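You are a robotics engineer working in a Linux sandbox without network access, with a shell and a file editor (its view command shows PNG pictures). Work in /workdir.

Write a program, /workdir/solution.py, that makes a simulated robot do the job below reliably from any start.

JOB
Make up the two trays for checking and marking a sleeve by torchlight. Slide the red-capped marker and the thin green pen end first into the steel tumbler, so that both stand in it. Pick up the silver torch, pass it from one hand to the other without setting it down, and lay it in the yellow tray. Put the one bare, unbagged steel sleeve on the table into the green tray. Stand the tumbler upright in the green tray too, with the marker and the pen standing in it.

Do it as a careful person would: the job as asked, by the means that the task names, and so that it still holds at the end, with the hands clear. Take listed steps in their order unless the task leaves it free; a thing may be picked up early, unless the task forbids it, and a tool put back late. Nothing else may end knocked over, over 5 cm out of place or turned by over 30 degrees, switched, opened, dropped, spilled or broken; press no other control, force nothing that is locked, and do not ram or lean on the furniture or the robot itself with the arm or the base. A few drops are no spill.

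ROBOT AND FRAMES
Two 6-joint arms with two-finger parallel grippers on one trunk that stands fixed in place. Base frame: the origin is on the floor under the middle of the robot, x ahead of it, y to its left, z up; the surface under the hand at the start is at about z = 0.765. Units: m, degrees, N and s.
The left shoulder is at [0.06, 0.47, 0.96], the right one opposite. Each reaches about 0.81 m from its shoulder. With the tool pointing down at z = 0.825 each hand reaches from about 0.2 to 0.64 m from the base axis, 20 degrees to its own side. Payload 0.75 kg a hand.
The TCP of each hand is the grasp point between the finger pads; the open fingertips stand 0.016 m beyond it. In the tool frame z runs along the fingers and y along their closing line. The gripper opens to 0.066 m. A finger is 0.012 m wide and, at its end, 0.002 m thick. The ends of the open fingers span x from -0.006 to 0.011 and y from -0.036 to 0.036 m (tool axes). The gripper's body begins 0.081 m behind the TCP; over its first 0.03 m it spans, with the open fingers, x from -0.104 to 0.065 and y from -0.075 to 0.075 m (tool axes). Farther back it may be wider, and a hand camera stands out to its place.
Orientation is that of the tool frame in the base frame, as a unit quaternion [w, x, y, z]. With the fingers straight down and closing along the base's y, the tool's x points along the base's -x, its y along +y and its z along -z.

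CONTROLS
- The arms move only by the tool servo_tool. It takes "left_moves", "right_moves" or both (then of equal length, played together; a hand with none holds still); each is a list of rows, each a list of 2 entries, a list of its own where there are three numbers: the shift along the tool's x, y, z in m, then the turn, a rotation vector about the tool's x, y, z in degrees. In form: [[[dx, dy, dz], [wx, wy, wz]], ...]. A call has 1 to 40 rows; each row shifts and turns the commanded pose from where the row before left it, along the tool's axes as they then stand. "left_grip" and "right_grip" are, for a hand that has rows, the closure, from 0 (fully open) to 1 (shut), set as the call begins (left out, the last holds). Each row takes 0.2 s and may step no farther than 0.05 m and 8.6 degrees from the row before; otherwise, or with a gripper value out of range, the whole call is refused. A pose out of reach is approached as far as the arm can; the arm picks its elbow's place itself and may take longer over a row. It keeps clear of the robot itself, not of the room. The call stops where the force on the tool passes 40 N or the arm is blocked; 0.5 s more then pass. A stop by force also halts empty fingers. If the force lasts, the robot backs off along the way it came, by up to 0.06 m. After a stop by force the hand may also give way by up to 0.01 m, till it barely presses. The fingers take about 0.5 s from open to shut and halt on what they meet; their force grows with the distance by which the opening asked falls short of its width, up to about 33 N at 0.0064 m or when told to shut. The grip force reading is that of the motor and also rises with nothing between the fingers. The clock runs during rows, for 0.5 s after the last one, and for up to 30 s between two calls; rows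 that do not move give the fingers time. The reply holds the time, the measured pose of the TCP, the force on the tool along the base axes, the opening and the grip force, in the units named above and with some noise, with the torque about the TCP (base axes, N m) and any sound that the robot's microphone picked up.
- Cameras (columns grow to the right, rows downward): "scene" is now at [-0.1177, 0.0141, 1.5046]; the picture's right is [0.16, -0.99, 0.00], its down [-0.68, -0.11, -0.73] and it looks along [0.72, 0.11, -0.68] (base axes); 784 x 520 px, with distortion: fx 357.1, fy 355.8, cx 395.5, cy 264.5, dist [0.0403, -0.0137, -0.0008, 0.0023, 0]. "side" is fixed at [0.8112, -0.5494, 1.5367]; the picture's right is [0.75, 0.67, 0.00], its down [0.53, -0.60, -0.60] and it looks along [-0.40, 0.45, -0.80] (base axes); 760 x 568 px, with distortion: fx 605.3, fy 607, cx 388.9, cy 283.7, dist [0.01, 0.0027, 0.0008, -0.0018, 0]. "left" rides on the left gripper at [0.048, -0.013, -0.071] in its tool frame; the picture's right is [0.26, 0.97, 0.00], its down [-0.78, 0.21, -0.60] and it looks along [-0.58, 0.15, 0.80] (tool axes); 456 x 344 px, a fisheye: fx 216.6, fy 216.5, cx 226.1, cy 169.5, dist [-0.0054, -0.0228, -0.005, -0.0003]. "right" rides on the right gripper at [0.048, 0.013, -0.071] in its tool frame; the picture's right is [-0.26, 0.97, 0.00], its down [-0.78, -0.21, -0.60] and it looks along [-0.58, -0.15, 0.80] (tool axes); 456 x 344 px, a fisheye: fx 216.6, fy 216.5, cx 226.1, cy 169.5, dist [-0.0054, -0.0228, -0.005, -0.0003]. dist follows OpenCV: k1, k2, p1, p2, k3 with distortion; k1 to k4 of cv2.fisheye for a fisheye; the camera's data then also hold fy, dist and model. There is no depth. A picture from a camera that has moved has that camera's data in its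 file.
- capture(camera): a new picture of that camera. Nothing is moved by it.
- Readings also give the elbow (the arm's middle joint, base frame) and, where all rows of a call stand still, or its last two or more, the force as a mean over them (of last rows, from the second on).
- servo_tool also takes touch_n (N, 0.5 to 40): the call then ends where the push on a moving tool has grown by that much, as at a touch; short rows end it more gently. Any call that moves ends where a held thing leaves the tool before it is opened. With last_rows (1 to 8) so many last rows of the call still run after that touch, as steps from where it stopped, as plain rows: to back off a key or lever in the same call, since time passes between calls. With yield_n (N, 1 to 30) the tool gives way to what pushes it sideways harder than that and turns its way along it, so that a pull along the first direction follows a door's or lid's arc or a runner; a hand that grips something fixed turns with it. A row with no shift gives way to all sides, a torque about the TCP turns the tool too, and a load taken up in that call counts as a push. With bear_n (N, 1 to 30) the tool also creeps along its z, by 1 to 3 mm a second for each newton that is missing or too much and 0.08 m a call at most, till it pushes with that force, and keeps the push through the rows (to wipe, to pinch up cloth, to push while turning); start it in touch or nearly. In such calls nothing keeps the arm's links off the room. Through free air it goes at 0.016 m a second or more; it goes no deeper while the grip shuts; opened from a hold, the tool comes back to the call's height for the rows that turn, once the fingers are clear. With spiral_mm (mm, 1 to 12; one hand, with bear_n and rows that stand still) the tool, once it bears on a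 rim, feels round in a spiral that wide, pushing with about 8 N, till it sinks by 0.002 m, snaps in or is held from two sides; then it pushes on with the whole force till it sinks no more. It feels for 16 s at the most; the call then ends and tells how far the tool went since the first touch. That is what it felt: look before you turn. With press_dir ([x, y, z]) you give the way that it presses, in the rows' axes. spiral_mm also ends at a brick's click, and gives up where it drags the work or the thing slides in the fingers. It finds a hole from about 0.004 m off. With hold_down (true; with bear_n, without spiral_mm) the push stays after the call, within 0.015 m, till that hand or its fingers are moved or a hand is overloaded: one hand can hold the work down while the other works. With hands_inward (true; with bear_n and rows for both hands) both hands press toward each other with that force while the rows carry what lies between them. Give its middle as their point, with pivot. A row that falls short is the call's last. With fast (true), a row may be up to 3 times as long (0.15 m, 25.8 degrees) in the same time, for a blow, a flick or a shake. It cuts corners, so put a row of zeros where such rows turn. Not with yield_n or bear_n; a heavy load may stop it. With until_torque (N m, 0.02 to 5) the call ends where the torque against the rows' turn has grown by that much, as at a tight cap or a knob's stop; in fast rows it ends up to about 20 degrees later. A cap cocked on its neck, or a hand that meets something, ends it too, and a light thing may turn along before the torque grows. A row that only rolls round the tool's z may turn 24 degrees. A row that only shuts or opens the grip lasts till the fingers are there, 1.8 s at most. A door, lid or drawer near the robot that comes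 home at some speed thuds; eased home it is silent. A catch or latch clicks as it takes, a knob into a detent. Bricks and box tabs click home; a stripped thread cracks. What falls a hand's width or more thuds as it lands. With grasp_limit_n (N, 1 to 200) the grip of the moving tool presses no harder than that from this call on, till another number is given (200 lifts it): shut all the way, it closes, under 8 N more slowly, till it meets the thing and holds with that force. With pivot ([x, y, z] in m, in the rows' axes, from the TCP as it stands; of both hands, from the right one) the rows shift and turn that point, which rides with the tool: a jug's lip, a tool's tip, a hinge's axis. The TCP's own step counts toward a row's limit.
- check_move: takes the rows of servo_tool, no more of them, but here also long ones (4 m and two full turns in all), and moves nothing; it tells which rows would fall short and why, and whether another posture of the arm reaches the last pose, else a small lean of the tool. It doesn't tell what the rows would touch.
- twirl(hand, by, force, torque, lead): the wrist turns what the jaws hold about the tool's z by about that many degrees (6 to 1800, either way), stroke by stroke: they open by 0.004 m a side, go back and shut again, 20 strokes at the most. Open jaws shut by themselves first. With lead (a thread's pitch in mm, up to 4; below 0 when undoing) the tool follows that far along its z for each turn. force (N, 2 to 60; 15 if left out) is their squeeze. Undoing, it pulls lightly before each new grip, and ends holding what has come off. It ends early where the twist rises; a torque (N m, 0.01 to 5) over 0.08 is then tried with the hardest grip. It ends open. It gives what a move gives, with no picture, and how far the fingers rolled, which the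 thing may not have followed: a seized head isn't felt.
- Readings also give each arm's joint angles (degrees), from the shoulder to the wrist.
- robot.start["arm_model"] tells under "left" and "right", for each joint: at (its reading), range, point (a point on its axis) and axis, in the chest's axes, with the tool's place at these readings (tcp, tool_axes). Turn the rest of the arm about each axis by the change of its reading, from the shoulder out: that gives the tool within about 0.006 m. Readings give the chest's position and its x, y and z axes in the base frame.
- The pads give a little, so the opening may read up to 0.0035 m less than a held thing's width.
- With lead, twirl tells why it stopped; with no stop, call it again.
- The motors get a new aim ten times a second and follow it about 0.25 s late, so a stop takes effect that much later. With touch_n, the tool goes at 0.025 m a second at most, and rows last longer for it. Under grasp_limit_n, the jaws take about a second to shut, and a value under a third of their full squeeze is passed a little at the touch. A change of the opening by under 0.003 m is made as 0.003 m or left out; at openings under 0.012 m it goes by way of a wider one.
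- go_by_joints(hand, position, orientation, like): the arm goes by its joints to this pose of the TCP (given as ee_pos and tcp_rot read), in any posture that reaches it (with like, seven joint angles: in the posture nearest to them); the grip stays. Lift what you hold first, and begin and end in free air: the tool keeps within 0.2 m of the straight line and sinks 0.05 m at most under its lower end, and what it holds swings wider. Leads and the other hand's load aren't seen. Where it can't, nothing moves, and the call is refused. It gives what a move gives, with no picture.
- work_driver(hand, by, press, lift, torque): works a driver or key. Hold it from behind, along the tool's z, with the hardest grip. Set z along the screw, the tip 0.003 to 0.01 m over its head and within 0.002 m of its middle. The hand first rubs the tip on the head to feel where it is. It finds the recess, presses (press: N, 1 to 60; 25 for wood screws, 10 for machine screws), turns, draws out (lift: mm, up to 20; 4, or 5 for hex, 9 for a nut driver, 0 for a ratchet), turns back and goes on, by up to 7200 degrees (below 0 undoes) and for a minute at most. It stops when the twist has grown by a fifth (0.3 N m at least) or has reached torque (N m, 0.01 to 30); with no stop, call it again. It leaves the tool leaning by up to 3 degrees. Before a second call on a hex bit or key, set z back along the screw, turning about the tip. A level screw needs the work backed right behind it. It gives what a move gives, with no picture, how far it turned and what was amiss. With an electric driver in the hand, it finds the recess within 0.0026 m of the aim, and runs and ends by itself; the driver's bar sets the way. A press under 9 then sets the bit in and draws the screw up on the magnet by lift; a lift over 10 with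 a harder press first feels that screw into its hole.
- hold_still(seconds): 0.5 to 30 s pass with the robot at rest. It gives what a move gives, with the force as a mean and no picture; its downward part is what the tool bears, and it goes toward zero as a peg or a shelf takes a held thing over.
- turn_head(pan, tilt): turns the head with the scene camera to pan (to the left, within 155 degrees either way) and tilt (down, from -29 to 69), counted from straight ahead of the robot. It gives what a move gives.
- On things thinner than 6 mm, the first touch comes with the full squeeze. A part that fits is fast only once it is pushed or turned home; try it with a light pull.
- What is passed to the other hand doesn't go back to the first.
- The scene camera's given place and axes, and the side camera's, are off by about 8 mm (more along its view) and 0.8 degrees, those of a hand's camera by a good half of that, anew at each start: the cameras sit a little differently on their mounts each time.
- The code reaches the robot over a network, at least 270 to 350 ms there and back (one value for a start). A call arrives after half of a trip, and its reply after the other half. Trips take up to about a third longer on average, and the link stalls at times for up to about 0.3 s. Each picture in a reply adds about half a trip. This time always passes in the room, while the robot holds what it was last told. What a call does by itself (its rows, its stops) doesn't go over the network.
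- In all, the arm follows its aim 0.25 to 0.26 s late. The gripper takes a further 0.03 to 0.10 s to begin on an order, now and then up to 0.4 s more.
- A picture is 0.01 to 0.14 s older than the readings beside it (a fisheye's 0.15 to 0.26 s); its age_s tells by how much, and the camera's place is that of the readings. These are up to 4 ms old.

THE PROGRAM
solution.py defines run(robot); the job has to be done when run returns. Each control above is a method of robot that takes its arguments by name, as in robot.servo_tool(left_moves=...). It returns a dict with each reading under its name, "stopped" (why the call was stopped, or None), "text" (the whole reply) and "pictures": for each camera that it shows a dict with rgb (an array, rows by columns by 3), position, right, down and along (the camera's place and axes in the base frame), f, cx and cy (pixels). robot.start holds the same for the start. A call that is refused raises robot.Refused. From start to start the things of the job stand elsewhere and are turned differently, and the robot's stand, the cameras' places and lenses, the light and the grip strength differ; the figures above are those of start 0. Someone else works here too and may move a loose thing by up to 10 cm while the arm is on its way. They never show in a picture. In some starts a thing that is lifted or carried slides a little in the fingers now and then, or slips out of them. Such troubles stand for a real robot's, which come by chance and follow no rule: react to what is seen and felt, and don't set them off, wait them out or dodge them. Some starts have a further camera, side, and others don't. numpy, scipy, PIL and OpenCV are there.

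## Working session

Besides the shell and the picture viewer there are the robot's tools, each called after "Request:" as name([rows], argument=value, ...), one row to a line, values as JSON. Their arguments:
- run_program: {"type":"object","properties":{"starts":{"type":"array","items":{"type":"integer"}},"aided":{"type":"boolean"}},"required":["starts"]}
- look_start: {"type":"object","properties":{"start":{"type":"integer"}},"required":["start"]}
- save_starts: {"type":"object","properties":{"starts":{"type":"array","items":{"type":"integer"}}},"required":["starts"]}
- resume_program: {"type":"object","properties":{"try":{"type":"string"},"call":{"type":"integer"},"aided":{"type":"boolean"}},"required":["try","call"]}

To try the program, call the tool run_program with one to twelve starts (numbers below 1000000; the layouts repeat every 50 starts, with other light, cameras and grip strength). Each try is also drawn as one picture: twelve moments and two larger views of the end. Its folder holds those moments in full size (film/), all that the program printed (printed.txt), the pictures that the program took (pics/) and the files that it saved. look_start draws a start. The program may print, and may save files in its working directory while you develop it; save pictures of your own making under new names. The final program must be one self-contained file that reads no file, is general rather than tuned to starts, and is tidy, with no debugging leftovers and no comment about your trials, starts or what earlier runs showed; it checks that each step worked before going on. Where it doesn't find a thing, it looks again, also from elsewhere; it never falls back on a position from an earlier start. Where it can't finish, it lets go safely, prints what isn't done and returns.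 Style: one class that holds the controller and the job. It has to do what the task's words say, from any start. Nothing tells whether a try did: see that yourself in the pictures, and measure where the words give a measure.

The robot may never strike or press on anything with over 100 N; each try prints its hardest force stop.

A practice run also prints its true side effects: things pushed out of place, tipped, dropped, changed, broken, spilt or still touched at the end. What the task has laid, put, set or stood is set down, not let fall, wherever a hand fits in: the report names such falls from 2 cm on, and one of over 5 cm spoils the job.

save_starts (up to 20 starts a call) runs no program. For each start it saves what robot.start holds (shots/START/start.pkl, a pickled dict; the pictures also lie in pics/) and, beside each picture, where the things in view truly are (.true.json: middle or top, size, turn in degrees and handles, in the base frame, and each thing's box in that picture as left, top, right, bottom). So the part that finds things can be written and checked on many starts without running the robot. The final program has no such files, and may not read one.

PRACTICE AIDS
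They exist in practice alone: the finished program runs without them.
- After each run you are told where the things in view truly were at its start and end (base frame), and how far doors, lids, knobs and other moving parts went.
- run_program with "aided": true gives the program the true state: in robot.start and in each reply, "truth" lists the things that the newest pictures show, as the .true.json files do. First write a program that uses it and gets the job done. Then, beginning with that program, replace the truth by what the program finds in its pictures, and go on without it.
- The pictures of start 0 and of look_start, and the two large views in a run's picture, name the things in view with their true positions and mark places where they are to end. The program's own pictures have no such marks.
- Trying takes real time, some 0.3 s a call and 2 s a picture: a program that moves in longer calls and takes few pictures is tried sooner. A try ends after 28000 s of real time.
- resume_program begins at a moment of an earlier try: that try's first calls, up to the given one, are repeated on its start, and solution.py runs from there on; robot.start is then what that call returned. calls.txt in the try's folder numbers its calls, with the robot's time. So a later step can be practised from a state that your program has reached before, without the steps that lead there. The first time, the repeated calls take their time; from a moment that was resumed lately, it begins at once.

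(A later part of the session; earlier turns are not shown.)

View /workdir/v/a.png

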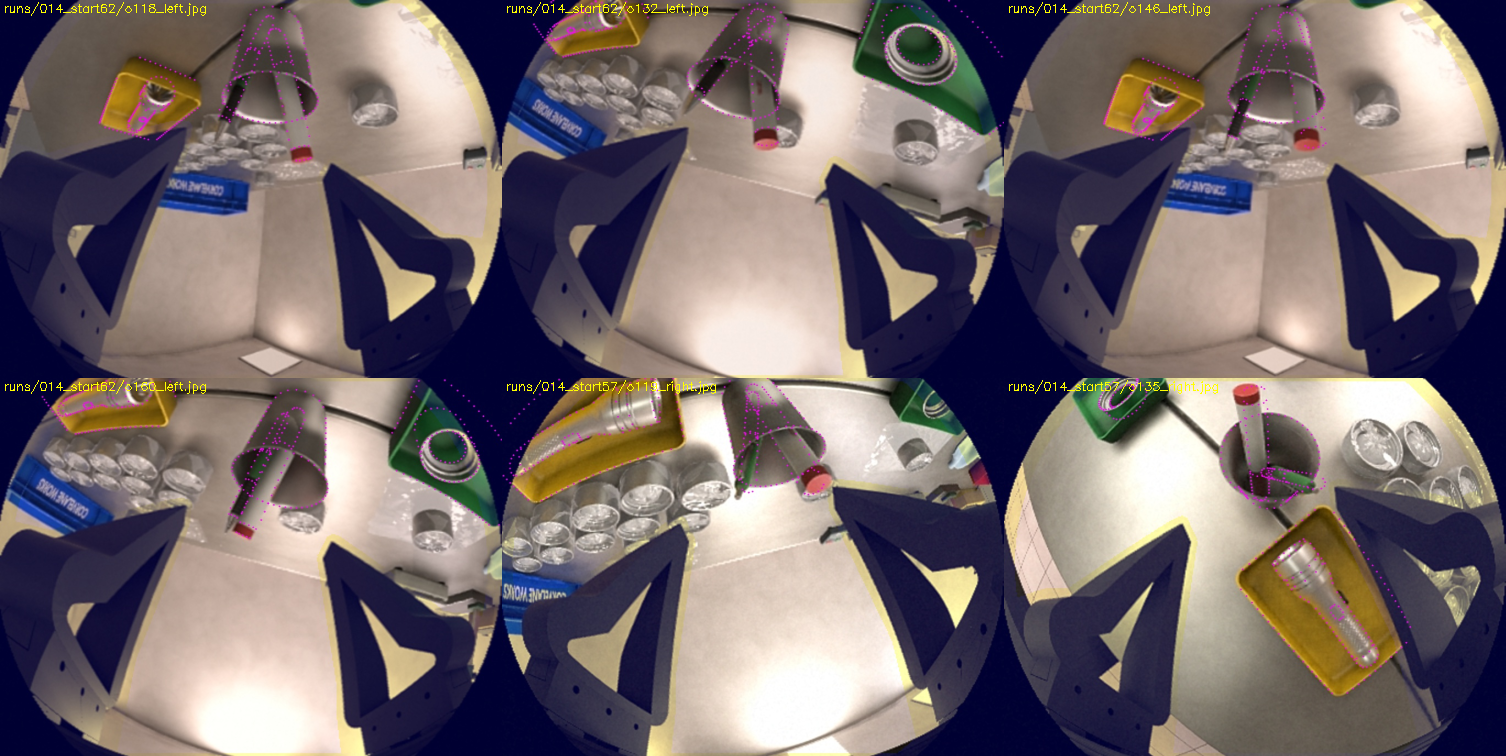

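```bash
cd /workdir && wc -l src/*.py && cat build.sh && cat src/a_base.py src/b_shapes.py
```

```text
   94 src/a_base.py
  203 src/b_shapes.py
  224 src/c_vision.py
  191 src/d_arms.py
  927 src/e_job.py
   77 src/z_dev.py
 1716 total
#!/bin/bash
# build.sh [dev]
cd /workdir; cat src/a_base.py src/b_shapes.py src/c_vision.py src/d_arms.py src/e_job.py > sol.py
if [ "$1" = dev ]; then cat sol.py src/z_dev.py > solution.py; elif [ "$1" = final ]; then cp sol.py solution.py; fi
"""Make up the two trays: pens into the tumbler, torch into the yellow tray,
sleeve and tumbler into the green tray.

The head camera finds the things, the hand cameras measure them from close by,
and one Kalman filter keeps their places together with the errors of the head
and of both hands. Every grasp is chosen from many by reach and clearance.
"""
import contextlib
import itertools
from types import SimpleNamespace as Record

import cv2
import numpy as np
from scipy.linalg import block_diag
from scipy.spatial import cKDTree
from scipy.spatial.transform import Rotation

TABLE = 0.765
UP = np.array([0.0, 0.0, 1.0])
DEG = np.pi / 180
HANDS = ("left", "right")


# ---------------------------------------------------------------- geometry

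def unit(v):
    return v / (np.linalg.norm(v, axis=-1, keepdims=True) + 1e-12)


def vec(x, y, z):
    """Vectors from three parts that are broadcast against each other."""
    return np.stack(np.broadcast_arrays(x, y, z), -1).astype(float)


def turn(rotvec):
    """Rotation matrices of rotation vectors."""
    rotvec = np.asarray(rotvec, float)
    return Rotation.from_rotvec(rotvec.reshape(-1, 3)).as_matrix().reshape(rotvec.shape + (3,))


def turn_of(axes):
    """Rotation vectors of rotation matrices."""
    return Rotation.from_matrix(axes).as_rotvec()


def about_x(angle):
    return turn(vec(angle, 0, 0))


def about_y(angle):
    return turn(vec(0, angle, 0))


def about_z(angle):
    return turn(vec(0, 0, angle))


def pose(point, axes):
    """Homogeneous 4 x 4 poses."""
    point, axes = np.asarray(point, float), np.asarray(axes, float)
    out = np.zeros(np.broadcast_shapes(point.shape[:-1], axes.shape[:-2]) + (4, 4))
    out[..., :3, :3], out[..., :3, 3], out[..., 3, 3] = axes, point, 1
    return out


def inverse(poses):
    back = np.swapaxes(poses[..., :3, :3], -1, -2)
    return pose(-(back @ poses[..., :3, 3:])[..., 0], back)


def carry(poses, points):
    """Points (n, 3), given in the frame of each pose, in the outer frame."""
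    return points @ np.swapaxes(poses[..., :3, :3], -1, -2) + poses[..., None, :3, 3]


def shifted(poses, by):
    return pose(poses[..., :3, 3] + by, poses[..., :3, :3])


def twisted(at, twists):
    """Poses after twists: each a shift and a turn about the pose's origin, in the base axes."""
    return pose(at[..., :3, 3] + twists[..., :3], turn(twists[..., 3:]) @ at[..., :3, :3])


def alike(a, b, apart, angle):
    """Whether two poses differ by less than that distance and that angle."""
    return np.linalg.norm((a - b)[:3, 3]) < apart and np.linalg.norm(turn_of(a[:3, :3].T @ b[:3, :3])) < angle


def grid(*ranges):
    """All combinations of the values, one array for each range."""
    return [part.ravel() for part in np.meshgrid(*ranges, indexing="ij")]


# ------------------------------------------------------------------ shapes
# Round things have their axis along their own z. Lying ones have their origin
# in the middle, standing ones under their foot. Tints name colour channels.

STEEL, GREEN, YELLOW, RED, DARK, BRIGHT, BUSY = range(7)
TRAYS, PENS = ("green tray", "yellow tray"), ("marker", "pen")
TRAY_RIM, TRAY_FOOT, TRAY_HEIGHT, TRAY_FLOOR = (0.095, 0.060), (0.091, 0.056), 0.035, 0.004
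TUMBLER_HEIGHT, TUMBLER_FLOOR = 0.097, 0.004
TUMBLER_WALLS = [(0, 0.025, 0.027), (0.080, 0.0315, 0.033), (TUMBLER_HEIGHT, 0.034, 0.037)]
SOLID = -1.0


def edges(points, along, face_a, face_b, outward, crease, tint):
    """Edge marks between two faces. A crease shows when either face does, any
    other edge only where it is the outline. The tint lies on the inner side."""
    parts = np.broadcast_arrays(points, along, face_a, face_b, outward)
    return np.hstack([*parts, np.tile([crease, tint], (len(points), 1))])


def circle(count):
    angle = (np.arange(count) + 0.5) * 2 * np.pi / count
    return vec(np.cos(angle), np.sin(angle), 0)


def ring(z, radius, count, kind, facing=1, tint=STEEL, slope=0.0):
    """A circle: an 'end' or 'rim' of the body, a 'band' on it, or a 'bore' in it."""
    radial = circle(count)
    points, along, wall, face = radius * radial + z * UP, np.cross(UP, radial), radial - slope * UP, facing * UP
    if kind == "band":
        return edges(points, along, wall, wall, face, 1, tint)
    if kind == "bore":
        return edges(points, along, -wall, -wall, radial, 1, tint)
    return edges(points, along, wall, face, radial + face, kind == "rim", tint)


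def line(start, end, count, face, outward, tint):
    points = np.linspace(start, end, count + 2)[1:-1]
    return edges(points, unit(np.subtract(end, start)), face, face, outward, 1, tint)


def flank(start, end, count, tint=STEEL):
    """Outline marks on both sides of a round body, between two (z, radius)."""
    slope = (end[1] - start[1]) / (end[0] - start[0])
    return [(z, radius, slope, side, tint)
            for z, radius in np.linspace(start, end, count + 2)[1:-1] for side in (-1, 1)]


def spots(points, tint, weight):
    """Points that show a tint (weight above zero) or do not (below), sharing the weight."""
    return [(*point, tint, weight / len(points)) for point in points]


def axial(start, end, count, x=0.0, ys=(0.0,)):
    """Points in rows along a thing's axis."""
    return vec(*grid([x], ys, np.linspace(start, end, count)))


def shape(fixed, flanks=(), tinted=(), telling=(), walls=((0, 0, 0), (0, 0, 0)), lie=None, period=360,
          cue=None, sure=(0.6, 0.6)):
    """telling: spots that only serve to tell the thing from others. walls: rows of z, inner and outer
    radius. lie: height of the origin and pitch of the axis, for a thing that lies. period: the turn
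    after which it looks the same. cue: a tint that shows within so far of its origin.
    sure: the agreements from which on it counts as seen, at its known place and in a search."""
    walls = np.array(walls, float)
    heights = np.linspace(walls[0, 0], walls[-1, 0], 2 + int(np.ptp(walls[:, 0]) / 0.012))
    around = circle(8 if walls[0, 1] == SOLID else 16)
    skin = np.vstack([np.interp(z, walls[:, 0], walls[:, 2]) * around + z * UP for z in heights])
    rest = np.eye(4) if lie is None else pose(lie[0] * UP, about_y(np.pi / 2 - lie[1]))
    marked = dict(fixed=np.vstack(fixed), flanks=np.reshape(flanks, (-1, 5)), rest=rest, period=period, cue=cue)
    sought = Record(**marked, spots=np.reshape([*tinted, *telling], (-1, 5)), sure=sure[1])
    return Record(**marked, spots=np.reshape(tinted, (-1, 5)), sure=sure[0], sought=sought, walls=walls, skin=skin)


def tray_shape(tint):
    fixed, tinted = [], []
    for axis, sign in itertools.product((0, 1), (-1, 1)):
        out, run = sign * np.eye(3)[axis], np.eye(3)[1 - axis]
        wall = out - UP * (TRAY_RIM[axis] - TRAY_FOOT[axis]) / TRAY_HEIGHT
        for half, z, face in ((TRAY_RIM, TRAY_HEIGHT, UP), (TRAY_FOOT, 0.0, -UP)):
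            steps = np.linspace(-1, 1, (12, 20)[axis])[:, None] * (half[1 - axis] - 0.014)
            fixed.append(edges(half[axis] * out + steps * run + z * UP, run, wall, face, out + face, 0, tint))
        for gap, weight in ((-0.012, 0.08), (0.012, -0.08)):
            middle, reach = (TRAY_RIM[axis] + gap) * out + TRAY_HEIGHT * UP, (TRAY_RIM[1 - axis] - 0.015) * run
            tinted += spots(np.linspace(middle - reach, middle + reach, 5 + 2 * axis), tint, weight)
    walls = [(z, half[1] - 0.003, half[1]) for z, half in ((0, TRAY_FOOT), (TRAY_HEIGHT, TRAY_RIM))]
    form = shape(fixed, tinted=tinted, walls=walls, period=180, cue=(tint, 0.03), sure=(0.45, 0.5))
    form.skin = form.fixed[:, :3]
    return form


def switch_edges():
    corners = vec(-0.0162, [-0.005, 0.005, 0.005, -0.005], [-0.003, -0.003, 0.014, 0.014])
    return [line(a, b, 3, (-1, 0, 0), (a + b) / 2 - corners.mean(0), DARK)
            for a, b in zip(corners, np.roll(corners, 1, 0))]


def finger_edges(side):
    """The outline of an open finger as its hand's camera sees it, in the tool's frame."""
    corners = np.array([(-0.0208, 0.0383, -0.040), (-0.0013, 0.033, 0.0145), (0.0081, 0.033, 0.0145),
                        (0.0081, 0.0356, 0.0145), (0.0141, 0.047, -0.014)]) * (1, side, 1)
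    return [line(corners[0], corners[1], 18, (1, -side, 0), (0, -side, 0), DARK),
            line(corners[1], corners[2], 4, (1, -side, -1), UP, DARK),
            line(corners[3], corners[4], 10, (1, 0, 0), (1, 0, 1), DARK)]


OPEN_FINGERS = shape(finger_edges(-1) + finger_edges(1))
SHAPES = {
    "green tray": tray_shape(GREEN),
    "yellow tray": tray_shape(YELLOW),
    "marker": shape(
        [ring(-0.0675, 0.007, 12, "end", -1, RED), ring(-0.0595, 0.008, 12, "band", 1, RED),
         ring(0.0205, 0.009, 12, "band", -1, RED), ring(0.0672, 0.006, 12, "end", 1, RED)],
        flank((-0.058, 0.0085), (0.019, 0.0085), 9) + flank((0.02, 0.009), (0.066, 0.009), 7, RED),
        spots(axial(0.027, 0.061, 8), RED, 0.35) + spots(axial(-0.0645, -0.0625, 2), RED, 0.1)
        + spots(axial(-0.045, 0.008, 4), RED, -0.2),
        walls=[(-0.0675, SOLID, 0.0085), (0.0675, SOLID, 0.009)], lie=(0.009, 0.0), cue=(RED, 0.04),
        sure=(0.4, 0.42)),
    "tumbler": shape(
        [ring(TUMBLER_HEIGHT, 0.037, 44, "rim"), ring(0.002, 0.026, 20, "end", -1, slope=0.11)],
        flank((0.004, 0.027), (0.080, 0.033), 9),
        telling=spots(axial(0.03, 0.09, 3), STEEL, -0.2) + spots(0.02 * circle(6) + 0.04 * UP, BUSY, -0.3),
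        walls=TUMBLER_WALLS, period=0, cue=(BUSY, 0.045), sure=(0.35, 0.4)),
    "torch": shape(
        [ring(-0.083, 0.013, 14, "end", -1), ring(-0.063, 0.0145, 10, "band"), ring(0.054, 0.0215, 10, "band"),
         ring(0.063, 0.022, 14, "band"), ring(0.082, 0.022, 18, "rim")] + switch_edges(),
        flank((-0.083, 0.0148), (0.024, 0.0142), 14) + flank((0.024, 0.0142), (0.044, 0.0215), 3)
        + flank((0.044, 0.0215), (0.082, 0.022), 5),
        spots(axial(0.002, 0.009, 3, -0.0162), DARK, 0.08),
        spots(axial(-0.07, 0.07, 5), STEEL, -0.3)
        + spots(axial(-0.07, -0.015, 5, -0.009), BRIGHT, 0.06) + spots(axial(0.03, 0.072, 4, -0.013), BRIGHT, 0.06)
        + spots(axial(-0.1, 0.1, 5, ys=(-0.036, 0.036)), BUSY, -0.1)
        + spots(axial(-0.102, 0.107, 2, ys=(-0.016, 0, 0.016)), BUSY, -0.15),
        walls=[(-0.0835, SOLID, 0.0148), (0.024, SOLID, 0.0142), (0.044, SOLID, 0.0215), (0.0835, SOLID, 0.022)],
        lie=(0.0187, 3 * DEG), cue=(BUSY, 0.012), sure=(0.25, 0.2)),
    "sleeve": shape(
        [ring(0.035, 0.033, 36, "rim"), ring(0.0, 0.033, 28, "end", -1), ring(0.020, 0.021, 24, "bore", slope=0.6)],
        flank((0.0, 0.033), (0.035, 0.033), 3),
        telling=spots(0.027 * circle(6) + 0.03 * UP, STEEL, -0.3) + spots(0.008 * circle(6) + 0.022 * UP, BUSY, -0.3)
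        + spots(0.008 * circle(6) + 0.022 * UP, BRIGHT, -0.3) + spots(0.052 * circle(12) + 0.017 * UP, BUSY, -0.2),
        walls=[(0, 0.021, 0.033), (0.020, 0.021, 0.033), (0.035, 0.028, 0.033)], period=0, cue=(BUSY, 0.03),
        sure=(0.35, 0.25)),
    "pen": shape(
        [ring(-0.061, 0.0035, 8, "end", -1, GREEN), ring(0.020, 0.005, 10, "band", 1, GREEN),
         ring(0.053, 0.0045, 10, "band", 1, DARK), ring(-0.0125, 0.005, 8, "band", 1, GREEN),
         ring(-0.0105, 0.005, 8, "band", -1, GREEN)],
        flank((-0.06, 0.005), (0.02, 0.005), 11, GREEN) + flank((0.02, 0.005), (0.053, 0.005), 5, DARK),
        spots(axial(-0.057, 0.016, 10), GREEN, 0.25) + spots(axial(0.026, 0.048, 4), DARK, 0.1)
        + spots(axial(-0.05, 0.05, 3, ys=(-0.014, 0.014)), GREEN, -0.3) + spots(axial(0.028, 0.07, 4), GREEN, -0.15),
        walls=[(-0.071, SOLID, 0.003), (-0.06, SOLID, 0.0055), (0.053, SOLID, 0.005), (0.071, SOLID, 0.001)],
        lie=(0.005, 0.0), cue=(GREEN, 0.015), sure=(0.3, 0.33)),
}
TIPPED_TUMBLER = shape(
    [ring(TUMBLER_HEIGHT, 0.037, 32, "rim"), ring(0.001, 0.026, 24, "rim", -1, slope=0.11)],
    flank((0.004, 0.027), (0.080, 0.033), 18), telling=spots(axial(0.01, 0.06, 3), STEEL, -0.3),
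    walls=TUMBLER_WALLS, lie=(0.0268, 5.9 * DEG), cue=(BUSY, 0.04), sure=(0.35, 0.42))
# Stretches of the pens, about 6 mm each: place on the axis, tint and weight (below zero if the tint has ended).
STRIPES = {
    "marker": np.vstack([vec(np.linspace(0.024, 0.065, 8), RED, 1), vec((-0.065, -0.061), RED, 1.5),
                         vec(np.linspace(-0.055, 0.016, 12), BRIGHT, 0.6),
                         vec((-0.08, -0.05, -0.04, 0.0, 0.01, 0.08, 0.09), RED, -0.7)]),
    "pen": np.vstack([vec(np.linspace(-0.058, 0.017, 14), GREEN, 1), vec(np.linspace(0.023, 0.050, 6), DARK, 0.8),
                      vec((-0.084, -0.076, -0.069, 0.03, 0.038, 0.076), GREEN, -0.7), vec((0.076, 0.084), DARK, -0.4)]),
}
# The votes from which on a pen counts as seen in the tumbler.
STANDS = {"marker": 1.6, "pen": 3.3}


def outline(form, eye):
    """A shape's edge marks as seen from eye (m, 3), all in the shape's frame:
    points, unit steps outward across the edge, visibility and tints."""
    fixed, eye = form.fixed, eye[:, None]
    points = np.broadcast_to(fixed[:, :3], (len(eye), len(fixed), 3))
    rays = unit(points - eye)
    face_a, face_b = ((rays * fixed[:, k:k + 3]).sum(-1) < 0 for k in (6, 9))
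    shown = np.where(fixed[:, 15] > 0, face_a | face_b, face_a ^ face_b)
    across = np.cross(rays, fixed[:, 3:6])
    shown &= (across ** 2).sum(-1) > 0.1
    across *= np.sign((across * fixed[:, 12:15]).sum(-1, keepdims=True))

    z, radius, slope, side, tint = form.flanks.T
    cosine = (radius + slope * (eye[..., 2] - z)) / (np.hypot(eye[..., 0], eye[..., 1]) + 1e-9)
    angle = np.arctan2(eye[..., 1], eye[..., 0]) + side * np.arccos(np.clip(cosine, -1, 1))
    cos, sin = np.cos(angle), np.sin(angle)
    return (np.concatenate([points, vec(radius * cos, radius * sin, z)], 1),
            unit(np.concatenate([across, vec(cos, sin, -slope)], 1)),
            np.concatenate([shown, abs(cosine) < 0.8], 1), np.r_[fixed[:, 16], tint].astype(int))


def resting(form, x, y, yaw, level=TABLE):
    """Poses of a shape that rests on a surface at that level."""
    return pose(vec(x, y, level), about_z(yaw)) @ form.rest


def distance(name, at, points):
    """How far the points are from the walls of a thing at that pose; below zero inside them."""
    x, y, z = np.moveaxis((points - at[:3, 3]) @ at[:3, :3], -1, 0)
    radial = np.maximum(abs(x) - TRAY_RIM[0] + TRAY_RIM[1], abs(y)) if name in TRAYS else np.hypot(x, y)
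    heights, inner, outer = SHAPES[name].walls.T
    aside = np.maximum(radial - np.interp(z, heights, outer), np.interp(z, heights, inner) - radial)
    beyond = np.maximum(heights[0] - z, z - heights[-1])
    return np.hypot(np.maximum(aside, 0), np.maximum(beyond, 0)) + np.minimum(np.maximum(aside, beyond), 0)
```

```bash
cd /workdir && cat src/c_vision.py
```

```text
# ------------------------------------------------------------------ vision

def camera_pose(picture):
    return pose(picture["position"], np.array([picture["right"], picture["down"], picture["along"]]).T)


def pixels(lens, points):
    """Pixel places of points in the camera's frame; far outside if it cannot see them."""
    x, y, z = np.moveaxis(points, -1, 0)
    k = lens["dist"]
    if lens["model"] == "fisheye":
        aside = np.hypot(x, y) + 1e-12
        angle = np.minimum(np.arctan2(aside, z), 1.4)
        a2 = angle * angle
        scale = angle * (1 + a2 * (k[0] + a2 * (k[1] + a2 * (k[2] + a2 * k[3])))) / aside
        x, y = x * scale, y * scale
    else:
        z = np.maximum(z, 0.55 * np.hypot(x, y))
        x, y = x / z, y / z
        r2 = x * x + y * y
        scale = 1 + r2 * (k[0] + r2 * (k[1] + r2 * k[4]))
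        x, y = (x * scale + 2 * k[2] * x * y + k[3] * (r2 + 2 * x * x),
                y * scale + k[2] * (r2 + 2 * y * y) + 2 * k[3] * x * y)
    return np.stack([lens["f"] * x + lens["cx"], lens["fy"] * y + lens["cy"]], -1).astype(np.float32)


def sample(image, places):
    """Interpolated values at pixel places (m, n, 2); zero outside the picture."""
    return cv2.remap(image, places, None, cv2.INTER_LINEAR)


def lens_mask(picture):
    """One where the picture is usable, else zero."""
    free = np.zeros(picture["rgb"].shape[:2], np.float32)
    free[3:-3, 3:-3] = 1
    if picture["model"] == "fisheye":
        rows, columns = np.indices(free.shape)
        free[np.hypot(columns - picture["cx"], rows - picture["cy"]) > picture["f"]] = 0
    return free


def analyse(picture):
    """A view: the picture with its tint channels and edge directions."""
    rgb = cv2.GaussianBlur(picture["rgb"].astype(np.float32), (0, 0), 0.7)
    grey = (rgb.max(2) > 70) & (rgb.max(2) < 235) & (rgb.min(2) > 0.6 * rgb.max(2))
    cast = np.median(rgb[grey] / rgb[grey].mean(1, keepdims=True), 0) if grey.any() else np.ones(3)
    rgb = rgb / cast.astype(np.float32)
    (r, g, b), top, tone = np.moveaxis(rgb, -1, 0), rgb.max(2) + 10, np.sqrt(rgb + 10)
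    window = 51 if picture["model"] == "fisheye" else 25
    around = cv2.medianBlur(np.minimum(top, 255).astype(np.uint8), window)
    lightest = cv2.dilate(around, np.ones((window, window), np.uint8))
    detail = tone - 0.8 * cv2.GaussianBlur(tone, (0, 0), 2.5)
    gx, gy = (cv2.Sobel(detail, cv2.CV_32F, dx, 1 - dx, scale=1 / 8) for dx in (1, 0))
    xx, yy, xy = (gx * gx).mean(2), (gy * gy).mean(2), (gx * gy).mean(2)
    floor = max(0.12, 2.5 * float(np.sqrt(np.percentile((xx + yy)[grey], 35))) if grey.any() else 0)
    field = np.dstack([xx - yy, 2 * xy]) / (xx + yy + floor ** 2)[..., None]
    tints = np.clip([(g - np.maximum(r, b)) / top / 0.24 - 0.2,
                     (np.minimum(r, g) - b) / top / 0.4 - 0.4,
                     (r - g - np.maximum(g - b, 0)) / top / 0.32 - 0.3,
                     (0.72 - top / lightest) / 0.25,
                     (rgb.min(2) + 10 - np.minimum(around, 225)) / 30 - 0.2,
                     (xx + yy) / (xx + yy + 4 * floor ** 2)], 0, 1).astype(np.float32)
    return Record(lens=picture, tone=tone, tints=tints, field=field, floor=floor, free=lens_mask(picture),
                  blurred={}, pose=camera_pose(picture))


def hide(view, points, margin=4):
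    """Leave out the part of the view that the convex hull of these points covers."""
    local = carry(inverse(view.pose), points)
    local = local[unit(local)[:, 2] > 0.1]
    if len(local) > 2:
        hull = cv2.convexHull(pixels(view.lens, local).round().astype(np.int32))
        cv2.fillConvexPoly(view.free, hull, 0)
        cv2.polylines(view.free, [hull], True, 0, 2 * margin)


def layers(view, blur):
    """Edge directions and tints, spread by that many pixels."""
    if blur not in view.blurred:
        field, tints = view.field, np.dstack(view.tints)
        if blur:
            field = cv2.GaussianBlur(field, (0, 0), blur) * (1 + 0.15 * blur)
            tints = cv2.GaussianBlur(tints, (0, 0), blur)
            tints[..., :BUSY - 1] = np.minimum(tints[..., :BUSY - 1] * (1 + 0.3 * blur), 1)
        view.blurred[blur] = field, tints
    return view.blurred[blur]


def agreement(view, form, poses, blur=0, least=0.5):
    """How well the view shows the shape at each pose (1 at best), and what share of it is in view.
    The score falls where that share is less than least."""
    if len(poses) > 1500:
        parts = [agreement(view, form, poses[k:k + 1500], blur, least) for k in range(0, len(poses), 1500)]
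        return tuple(np.concatenate(part) for part in zip(*parts))
    field, tints = layers(view, blur)
    local = inverse(view.pose) @ poses
    points, across, shown, _ = outline(form, inverse(local)[:, :3, 3])
    places = pixels(view.lens, carry(local, points))
    du, dv = np.moveaxis(unit(pixels(view.lens, carry(local, points + 0.001 * across)) - places), -1, 0)
    found = sample(field, places)
    weight = shown * sample(view.free, places)
    total = (weight * (found[..., 0] * (du * du - dv * dv) + found[..., 1] * 2 * du * dv)).sum(1)
    share = weight.sum(1) / np.maximum(shown.sum(1), 1)
    score = total / np.maximum(weight.sum(1), least * shown.sum(1) + 1)
    if len(form.spots):
        places = pixels(view.lens, carry(local, form.spots[:, :3]))
        found, tint, weight = sample(tints, places), form.spots[:, 3].astype(int), form.spots[:, 4]
        value = np.where(tint == STEEL, found[..., :3].max(-1), found[:, np.arange(len(tint)), tint - 1])
        missing, weight = np.where(weight > 0, 1 - value, value), abs(weight) * sample(view.free, places)
        score = score - (weight * missing).sum(1) / np.maximum(weight.sum(1) / abs(form.spots[:, 4]).sum(), 0.3)
    return score, share


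def pixel_size(view, point):
    return np.linalg.norm(point - view.pose[:3, 3]) / view.lens["f"]


def marks(view, form, at):
    """The shape's edge marks that show at that pose: points (shape's frame), ways across
    (base axes), tints, and the size of a pixel at each."""
    points, across, shown, tint = outline(form, carry(inverse(at), view.pose[None, :3, 3]))
    points, across = points[shown], across[shown] @ at[:3, :3].T
    size = np.linalg.norm(carry(at, points) - view.pose[:3, 3], axis=1) / view.lens["f"]
    return points, across, tint[shown[0]], size


def leverage(points, across, at):
    """How far each mark moves across its edge for each part of a twist of the pose."""
    return np.hstack([across, np.cross(points @ at[:3, :3].T, across)])


def measure_edges(view, form, at, reach):
    """Look for each edge mark of the shape at that pose, up to reach pixels aside. Gives the
    marks that are found, the ways across, how far off they are seen, and their weights."""
    points, across, tint, size = marks(view, form, at)
    steps = np.arange(-reach - 2, reach + 2.1, 0.5)
    rails = carry(at, points)[:, None] + (size[:, None] * steps)[..., None] * across[:, None]
    places = pixels(view.lens, carry(inverse(view.pose), rails))
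    tone, steps = sample(view.tone, places), steps[4:-4]
    strength = np.linalg.norm(tone[:, 5:-3] - tone[:, 3:-5], axis=-1) / np.sqrt(3)
    colour = sample(layers(view, 0)[1], places)[np.arange(len(tint)), :, tint - 1]
    strength *= np.where(tint[:, None] == STEEL, 1, np.clip(2 * (colour[:, :-8] - colour[:, 8:]), 0, 1))
    peak = (strength * np.exp(-0.7 * (steps / reach) ** 2)).argmax(1)
    inner = np.clip(peak, 1, len(steps) - 2)
    before, top, after = (strength[np.arange(len(peak)), inner + k] for k in (-1, 0, 1))
    offset = steps[inner] + 0.5 * np.clip((after - before) / np.maximum(2 * (2 * top - before - after), 1e-6), -1, 1)
    good = (peak == inner) & (top > 1.5 * view.floor) & (sample(view.free, places).min(1) > 0.9)
    weight = np.where(tint == STEEL, 0.6, 1.0) / size
    return points[good], across[good], (offset * size)[good], weight[good]


def fit(view, form, at, spread, least=0.5):
    """The shape's pose in the view, near the expected one. spread: rows of twists, each of one
    standard deviation. Also gives what the picture says of the twist from the expected pose."""
    points, across, _, size = marks(view, form, at)
    effect = leverage(points, across, at) @ spread.T / size[:, None]
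    power, mix = np.linalg.eigh(2 * effect.T @ effect / max(len(points), 1))
    spread, reach = mix.T @ spread, np.sqrt(np.maximum(power, 1e-9))
    chance, kept, level, count = np.random.default_rng(0), np.zeros((1, len(spread))), 1.3 * reach.max(), 3000
    while True:
        steps = chance.normal(size=(count, len(spread))) * np.minimum(1.3, level / reach)
        tries = np.vstack([kept, kept[np.arange(count) % len(kept)] + steps])
        score, _ = agreement(view, form, twisted(at, tries @ spread), int(np.clip(level / 2, 0, 4)), least)
        kept = tries[np.argsort(0.006 * (tries ** 2).sum(1) - score)[:12]]
        if level < 1:
            break
        level, count = min(level / 2, 6), 500

    amount = kept[0]
    for aside in (4, 3, 2.5):
        now = twisted(at, amount @ spread)
        points, across, offset, weight = measure_edges(view, form, now, aside)
        rows = leverage(points, across, now) * weight[:, None]
        wanted = offset * weight + rows @ (amount @ spread)
        for _ in range(4):
            trust = rows.T / (1 + (wanted - rows @ (amount @ spread)) ** 2)
            info, pull = trust @ rows, trust @ wanted
            amount = np.linalg.solve(spread @ info @ spread.T + np.eye(len(spread)), spread @ pull)
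    now = twisted(at, amount @ spread)
    score, share = agreement(view, form, np.stack([now, twisted(at, kept[0] @ spread)]), 0, least)
    return Record(pose=now, score=score.mean(), share=share[0], info=info, pull=pull, strain=np.linalg.norm(amount))


def stripe_votes(view, name, poses):
    """For each pose of a pen and each of its stripes: the point, the pixel, and the vote of the view,
    by the length that it sees. A stripe should show its tint more than both its sides do."""
    z, tint, weight = STRIPES[name].T
    radius, tint = SHAPES[name].rest[2, 3], tint.astype(int)
    points = carry(poses, vec(0, 0, z))
    rays = points - view.pose[:3, 3]
    across = np.cross(rays, poses[:, None, :3, 2])
    length = np.linalg.norm(across, axis=-1) / (rays ** 2).sum(-1) * np.linalg.norm(rays.mean((0, 1)))
    light = np.log(view.tone.max(2))
    maps = cv2.GaussianBlur(np.dstack([*view.tints[:RED], -light / 0.3, light / 0.15]), (0, 0),
                            0.3 * radius / pixel_size(view, points.mean((0, 1))))
    places = [pixels(view.lens, carry(inverse(view.pose), points + side * radius * unit(across))) for side in (-2, 0, 2)]
    left, middle, right = (sample(maps, at)[:, np.arange(len(z)), tint - 1] for at in places)
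    ridge = np.clip(middle - np.maximum(left, right) - 0.3 * (tint == DARK), 0, 1)
    lacking = np.select([tint == BRIGHT, tint == DARK], [0.3, 1 - ridge], np.clip(1 - 2 * middle, 0, 1))
    return points, places[1], length * weight * (ridge - 0.5 * lacking * (weight > 0))


def promising(view, form, points):
    """Which of these points are in view and have the shape's cue near them."""
    tint, reach = form.cue
    plain = (view.tints[tint - 1] * view.free < 0.2).astype(np.uint8)
    local = carry(inverse(view.pose), points)
    places = pixels(view.lens, local)[None]
    aside = sample(cv2.distanceTransform(plain, cv2.DIST_L2, 3), places)[0]
    return (aside * np.linalg.norm(local, axis=1) / view.lens["f"] < reach) & (sample(lens_mask(view.lens), places)[0] > 0.5)


def search(view, form, poses, step, count=6):
    """The best fits, the best first, among poses of a resting thing on a grid of that step."""
    size = pixel_size(view, poses[:, :3, 3].mean(0))
    score, _ = agreement(view, form, poses, int(np.clip(round(step / size / 2), 1, 4)))
    spread = np.diag([step, step, 0.5 * size, 0, 0, 0.12 * (form.period > 0)])
    fits = []
    while len(fits) < count and score.max() > 0:
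        best = poses[score.argmax()]
        fits.append(fit(view, form, best, spread))
        near = np.linalg.norm(poses[:, :3, 3] - best[:3, 3], axis=1) < 2.5 * step
        score[near & (poses[:, :3, 2] @ best[:3, 2] > 0.8)] = -1
    return sorted(fits, key=lambda found: -found.score)
```

```bash
cd /workdir && cat src/d_arms.py
```

```text
# -------------------------------------------------------------------- arms
# Joints count as on the right arm. Costs are pure numbers: 0 is easy, 1 a little awkward.

AWKWARD, IMPOSSIBLE = 13.0, 30.0
SHOULDER = {"left": np.array([0.06, 0.47, 0.96]), "right": np.array([0.06, -0.47, 0.96])}
UPPER_ARM, ELBOW_OFFSET, FOREARM, TOOL = 0.3059, np.arctan2(0.06, 0.3), 0.3, 0.1997
LOWEST, HIGHEST = DEG * np.array([[-120, -95, 39, -170, 10, -170], [120, 69, 152, 170, 123, 170]])
LEEWAY = DEG * np.array([10, 8, 25, 25, 25, 25])
DOWN = np.diag([-1.0, 1.0, -1.0])
# Weight and friction leave each joint this far beyond its command, after it rose or fell.
LAG_RISING, LAG_FALLING = DEG * np.array([[-0.13, 0.35, -0.05, -0.15, -0.15, -0.2], [0.13, 2.3, 0.7, 0.18, 0.3, 0.2]])

WIDEST, PAD_X, TIP_Z = 0.066, 0.003, 0.016
# Sections of a finger: z, x from and to, y from and to beyond half the opening.
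FINGER = np.array([(-0.081, -0.027, 0.031, 0.006, 0.030), (-0.052, -0.026, 0.031, 0.006, 0.030),
                   (-0.040, -0.021, 0.020, 0.005, 0.027), (-0.014, -0.0115, 0.0145, 0.003, 0.015),
                   (TIP_Z, -0.002, 0.009, 0.0, 0.003)])
FINGER_CORNERS = np.array([(np.interp(z, *FINGER[:, [0, x]].T), np.interp(z, *FINGER[:, [0, y]].T), z)
                           for z in TIP_Z - np.array([0, 6, 13, 21, 30, 39, 48, 56, 68, 82, 97]) / 1000
                           for x in (1, 2) for y in (3, 4)])
HAND_BODY = np.vstack([vec(*grid((-0.022, 0.022), np.linspace(-0.075, 0.075, 7), (-0.081, -0.113))),
                       vec(*grid((0.045, 0.067), (-0.024, 0, 0.024), (-0.067,))),
                       vec(*grid((-0.104, -0.08, -0.055), (-0.023, 0.023), (-0.087, -0.135))),
                       *(0.04 * circle(6) + z * UP for z in (-0.15, -0.2, -0.24))])


def other(hand):
    return HANDS[1 - HANDS.index(hand)]


def forward(hand, angles):
    """The tool's poses at these joint angles."""
    swing, lift, bend, roll, pitch, spin = np.moveaxis(angles, -1, 0)
    upper_arm, forearm = about_z(swing) @ about_y(lift + ELBOW_OFFSET), about_z(swing) @ about_y(lift + bend)
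    axes = forearm @ about_z(roll) @ about_y(pitch) @ about_z(spin)
    return pose(SHOULDER[hand] + UPPER_ARM * upper_arm[..., 2] + FOREARM * forearm[..., 2] + TOOL * axes[..., 2], axes)


def joints(hand, poses):
    """Joint angles for poses of the tool, with the elbow up; out of reach, those of a stretched arm."""
    x, y, z = np.moveaxis(poses[..., :3, 3] - TOOL * poses[..., :3, 2] - SHOULDER[hand], -1, 0)
    span = np.clip(np.sqrt(x * x + y * y + z * z), 0.05, UPPER_ARM + FOREARM - 1e-4)
    swing, slope = np.arctan2(y, x), np.arctan2(np.hypot(x, y), z)
    lift = slope - np.arccos((UPPER_ARM ** 2 + span ** 2 - FOREARM ** 2) / (2 * UPPER_ARM * span)) - ELBOW_OFFSET
    fall = slope + np.arccos((FOREARM ** 2 + span ** 2 - UPPER_ARM ** 2) / (2 * FOREARM * span))
    wrist = about_y(-fall) @ about_z(-swing) @ poses[..., :3, :3]
    return np.stack([swing, lift, fall - lift, np.arctan2(wrist[..., 1, 2], wrist[..., 0, 2]),
                     np.arccos(np.clip(wrist[..., 2, 2], -1, 1)), np.arctan2(wrist[..., 2, 1], -wrist[..., 2, 0])], -1)


def sway(hand, angles):
    """The tool's twist for a unit turn of each joint, one column a joint."""
    at, near = forward(hand, angles), forward(hand, angles + 1e-5 * np.eye(6))
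    return np.hstack([(near - at)[:, :3, 3], turn_of(near[:, :3, :3] @ at[:3, :3].T)]).T / 1e-5


def joint_cost(angles):
    """The cost of being near the ends of the joints' ranges."""
    margin = np.minimum(angles - LOWEST, HIGHEST - angles) / LEEWAY
    return (2 * np.clip(1 - margin, 0, 3) ** 2 + 8 * np.clip(1 - 4 * margin, 0, 1) + IMPOSSIBLE * (margin < 0)).sum(-1)


def pinch_cost(room, margin):
    """The cost of passing with less room than the margin."""
    return 4 * np.clip(1 - room / margin, 0, 2) ** 2 + IMPOSSIBLE * (room < -0.003)


def finger_points(side, gap):
    return (FINGER_CORNERS + np.multiply.outer(gap, (0, 0.5, 0))[..., None, :]) * (1, side, 1)


def hand_points(gap):
    """Points on the hand, in the tool's frame, for each opening."""
    body = np.broadcast_to(HAND_BODY, np.shape(gap) + HAND_BODY.shape)
    return np.concatenate([finger_points(-1, gap), finger_points(1, gap), body], -2)


def backed(poses, by):
    """Poses of the tool drawn back along its fingers."""
    return shifted(poses, -by * poses[..., :3, 2])


def between(values, places, marks=None):
    """Rows interpolated at these places; the given rows stand at marks, or evenly from 0 to 1."""
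    marks = np.linspace(0, 1, len(values)) if marks is None else marks
    return np.stack([np.interp(places, marks, column) for column in values.T], -1)


def row_steps(poses):
    """The shifts and the turns (degrees) from each pose to the next, in its own axes."""
    steps = inverse(poses[:-1]) @ poses[1:]
    return steps[:, :3, 3], turn_of(steps[:, :3, :3]) / DEG


def cheapest(costs, dear_costs, batch=150, most=3000):
    """The index and total of the best option. dear_costs(indices) is asked only where it may matter."""
    order, best, total = np.argsort(costs)[:most], None, IMPOSSIBLE
    for first in range(0, len(order), batch):
        some = order[first:first + batch]
        some = some[costs[some] < total]
        if not len(some):
            break
        totals = costs[some] + dear_costs(some)
        if totals.min() < total:
            best, total = some[totals.argmin()], totals.min()
    return best, total


# ------------------------------------------------------------------ grasps
# A grasp is a pose of the tool in the thing's frame, with the opening before it and a cost.

# Standard deviations of a held thing's twist in the tool's axes: as it settles, and after a slip.
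ROD_PLAY = [(0.005, 0.001, 0.003, 0.015, 0.08, 0.015), (0.015, 0.001, 0.009, 0.015, 0.24, 0.015)]
WALL_PLAY = [(0.004, 0.001, 0.004, 0.04, 0.05, 0.04), (0.008, 0.002, 0.008, 0.25, 0.2, 0.25)]


def grasp_set(point, axes, depth, gap, cost, widths, play=ROD_PLAY):
    """Grasps that have the point on the pads' middle line, that deep behind the fingertips.
    widths: the least and the most that the fingers read when they hold the thing and nothing else."""
    poses = pose(point, axes) @ pose(vec(-PAD_X, 0, depth - TIP_Z), np.eye(3))
    return Record(poses=poses, gap=gap + 0 * cost, cost=cost, widths=widths, play=play)


def along_axis(place, facing, tilt, roll):
    """Tool axes and points for grasps across a lying thing, at a place on its axis."""
    axes = about_z(roll) @ about_y(-np.pi / 2) @ about_z(np.pi * (facing < 0)) @ about_y(tilt) @ DOWN
    return vec(0, 0, place), axes


def pen_grasps(name, upper_end, widths):
    """Near one end, best the one that is to stand up, with the fingertips at the table
    and the hand leaning away from the other end."""
    end, tilt, spare = grid((-1, 1), DEG * np.array([0, 10, 18, 26]), (0.012, 0.018, 0.026))
    radius, length = SHAPES[name].rest[2, 3], SHAPES[name].walls[-1, 0]
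    depth = (min(radius + 0.001, 0.008) - 0.0055 * np.sin(tilt)) / np.cos(tilt)
    cost = 0.4 * abs(tilt - 18 * DEG) / (10 * DEG) + 30 * (0.026 - spare) + 0.4 * (end != upper_end)
    return grasp_set(*along_axis(end * (length - 0.024), end, tilt, 0), depth, 2 * radius + spare, cost, widths)


def torch_grasps(place, rolls):
    facing, tilt, roll, gap = grid((-1, 1), DEG * np.array([-38, -27, -14, 0, 14, 27, 38]), DEG * np.array(rolls),
                                   (0.040, 0.052))
    depth = (0.015 - 0.0055 * abs(np.sin(tilt))) / np.cos(tilt)
    cost = 3 * tilt ** 2 + 2 * (abs(roll) - abs(roll).min())
    return grasp_set(*along_axis(place, facing, tilt, roll), depth, gap, cost, (0.022, 0.034))


def wall_grasps(radius, height, depth, taper, gap, widths):
    """One finger inside and one outside the wall, whose top is at that radius and height."""
    around, facing, tilt = grid(np.arange(24) * 15 * DEG, (-1, 1), DEG * np.array([-42, -33, -22, -10, 0, 10, 22, 33, 42]))
    frame = pose(0 * UP, about_z(around)) @ pose((0, radius, height), about_x(-taper))
    axes = about_z(np.pi * (facing < 0)) @ about_y(tilt) @ DOWN
    grasps = grasp_set(0 * UP, axes, depth, gap, 4 * tilt ** 2, widths, WALL_PLAY)
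    grasps.poses = frame @ grasps.poses
    return grasps


def righting_grasps():
    """Across the narrow part of a tipped tumbler, with the hand leaning towards its mouth."""
    facing, tilt, roll = grid((-1, 1), DEG * np.array([20, 30, 40]), DEG * np.array([-15, 0, 15]))
    return grasp_set(*along_axis(0.028, facing, facing * tilt, roll), 0.012, WIDEST, abs(roll), (0.048, 0.063))


GRASPS = {"marker": pen_grasps("marker", 1, (0.011, 0.024)), "pen": pen_grasps("pen", -1, (0.003, 0.016)),
          "torch": torch_grasps(0.011, (-10, 0, 10)),
          "sleeve": wall_grasps(0.027, 0.035, 0.024, 0.0, 0.034, (0.002, 0.022)),
          "tumbler": wall_grasps(0.0345, TUMBLER_HEIGHT, 0.030, 6 * DEG, 0.026, (0.0012, 0.010))}
TAKE_OVER, RIGHTING = torch_grasps(-0.026, (-130, -112, 112, 130)), righting_grasps()


def in_tumbler(name, foot, towards, lean, end):
    """Poses of a pen in the tumbler's frame: its lower end at foot, leaning towards that
    bearing, with its own z up (end 1) or down (end -1)."""
    axes = about_z(towards) @ about_y(lean)
    flip = np.where(np.reshape(end, (-1, 1, 1)) > 0, about_z(np.pi), about_y(np.pi))
    return pose(foot + TUMBLER_FLOOR * UP + SHAPES[name].walls[-1, 0] * axes[..., 2], axes @ flip)


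def stances(name):
    """The ways in which a pen may stand in the tumbler."""
    radius = SHAPES[name].rest[2, 3]
    feet = (0.024 - radius) * np.vstack([0 * UP, circle(6) / 2, circle(12)])
    tops = (0.035 - radius) * np.vstack([0 * UP, circle(6) / 3, circle(14) * 2 / 3, circle(28)])
    foot, top, end = grid(np.arange(len(feet)), np.arange(len(tops)), (-1, 1))
    x, y, _ = (tops[top] - feet[foot]).T
    return in_tumbler(name, feet[foot], np.arctan2(y, x), np.arctan2(np.hypot(x, y), TUMBLER_HEIGHT - TUMBLER_FLOOR), end)


STANCES = {name: stances(name) for name in PENS}
```

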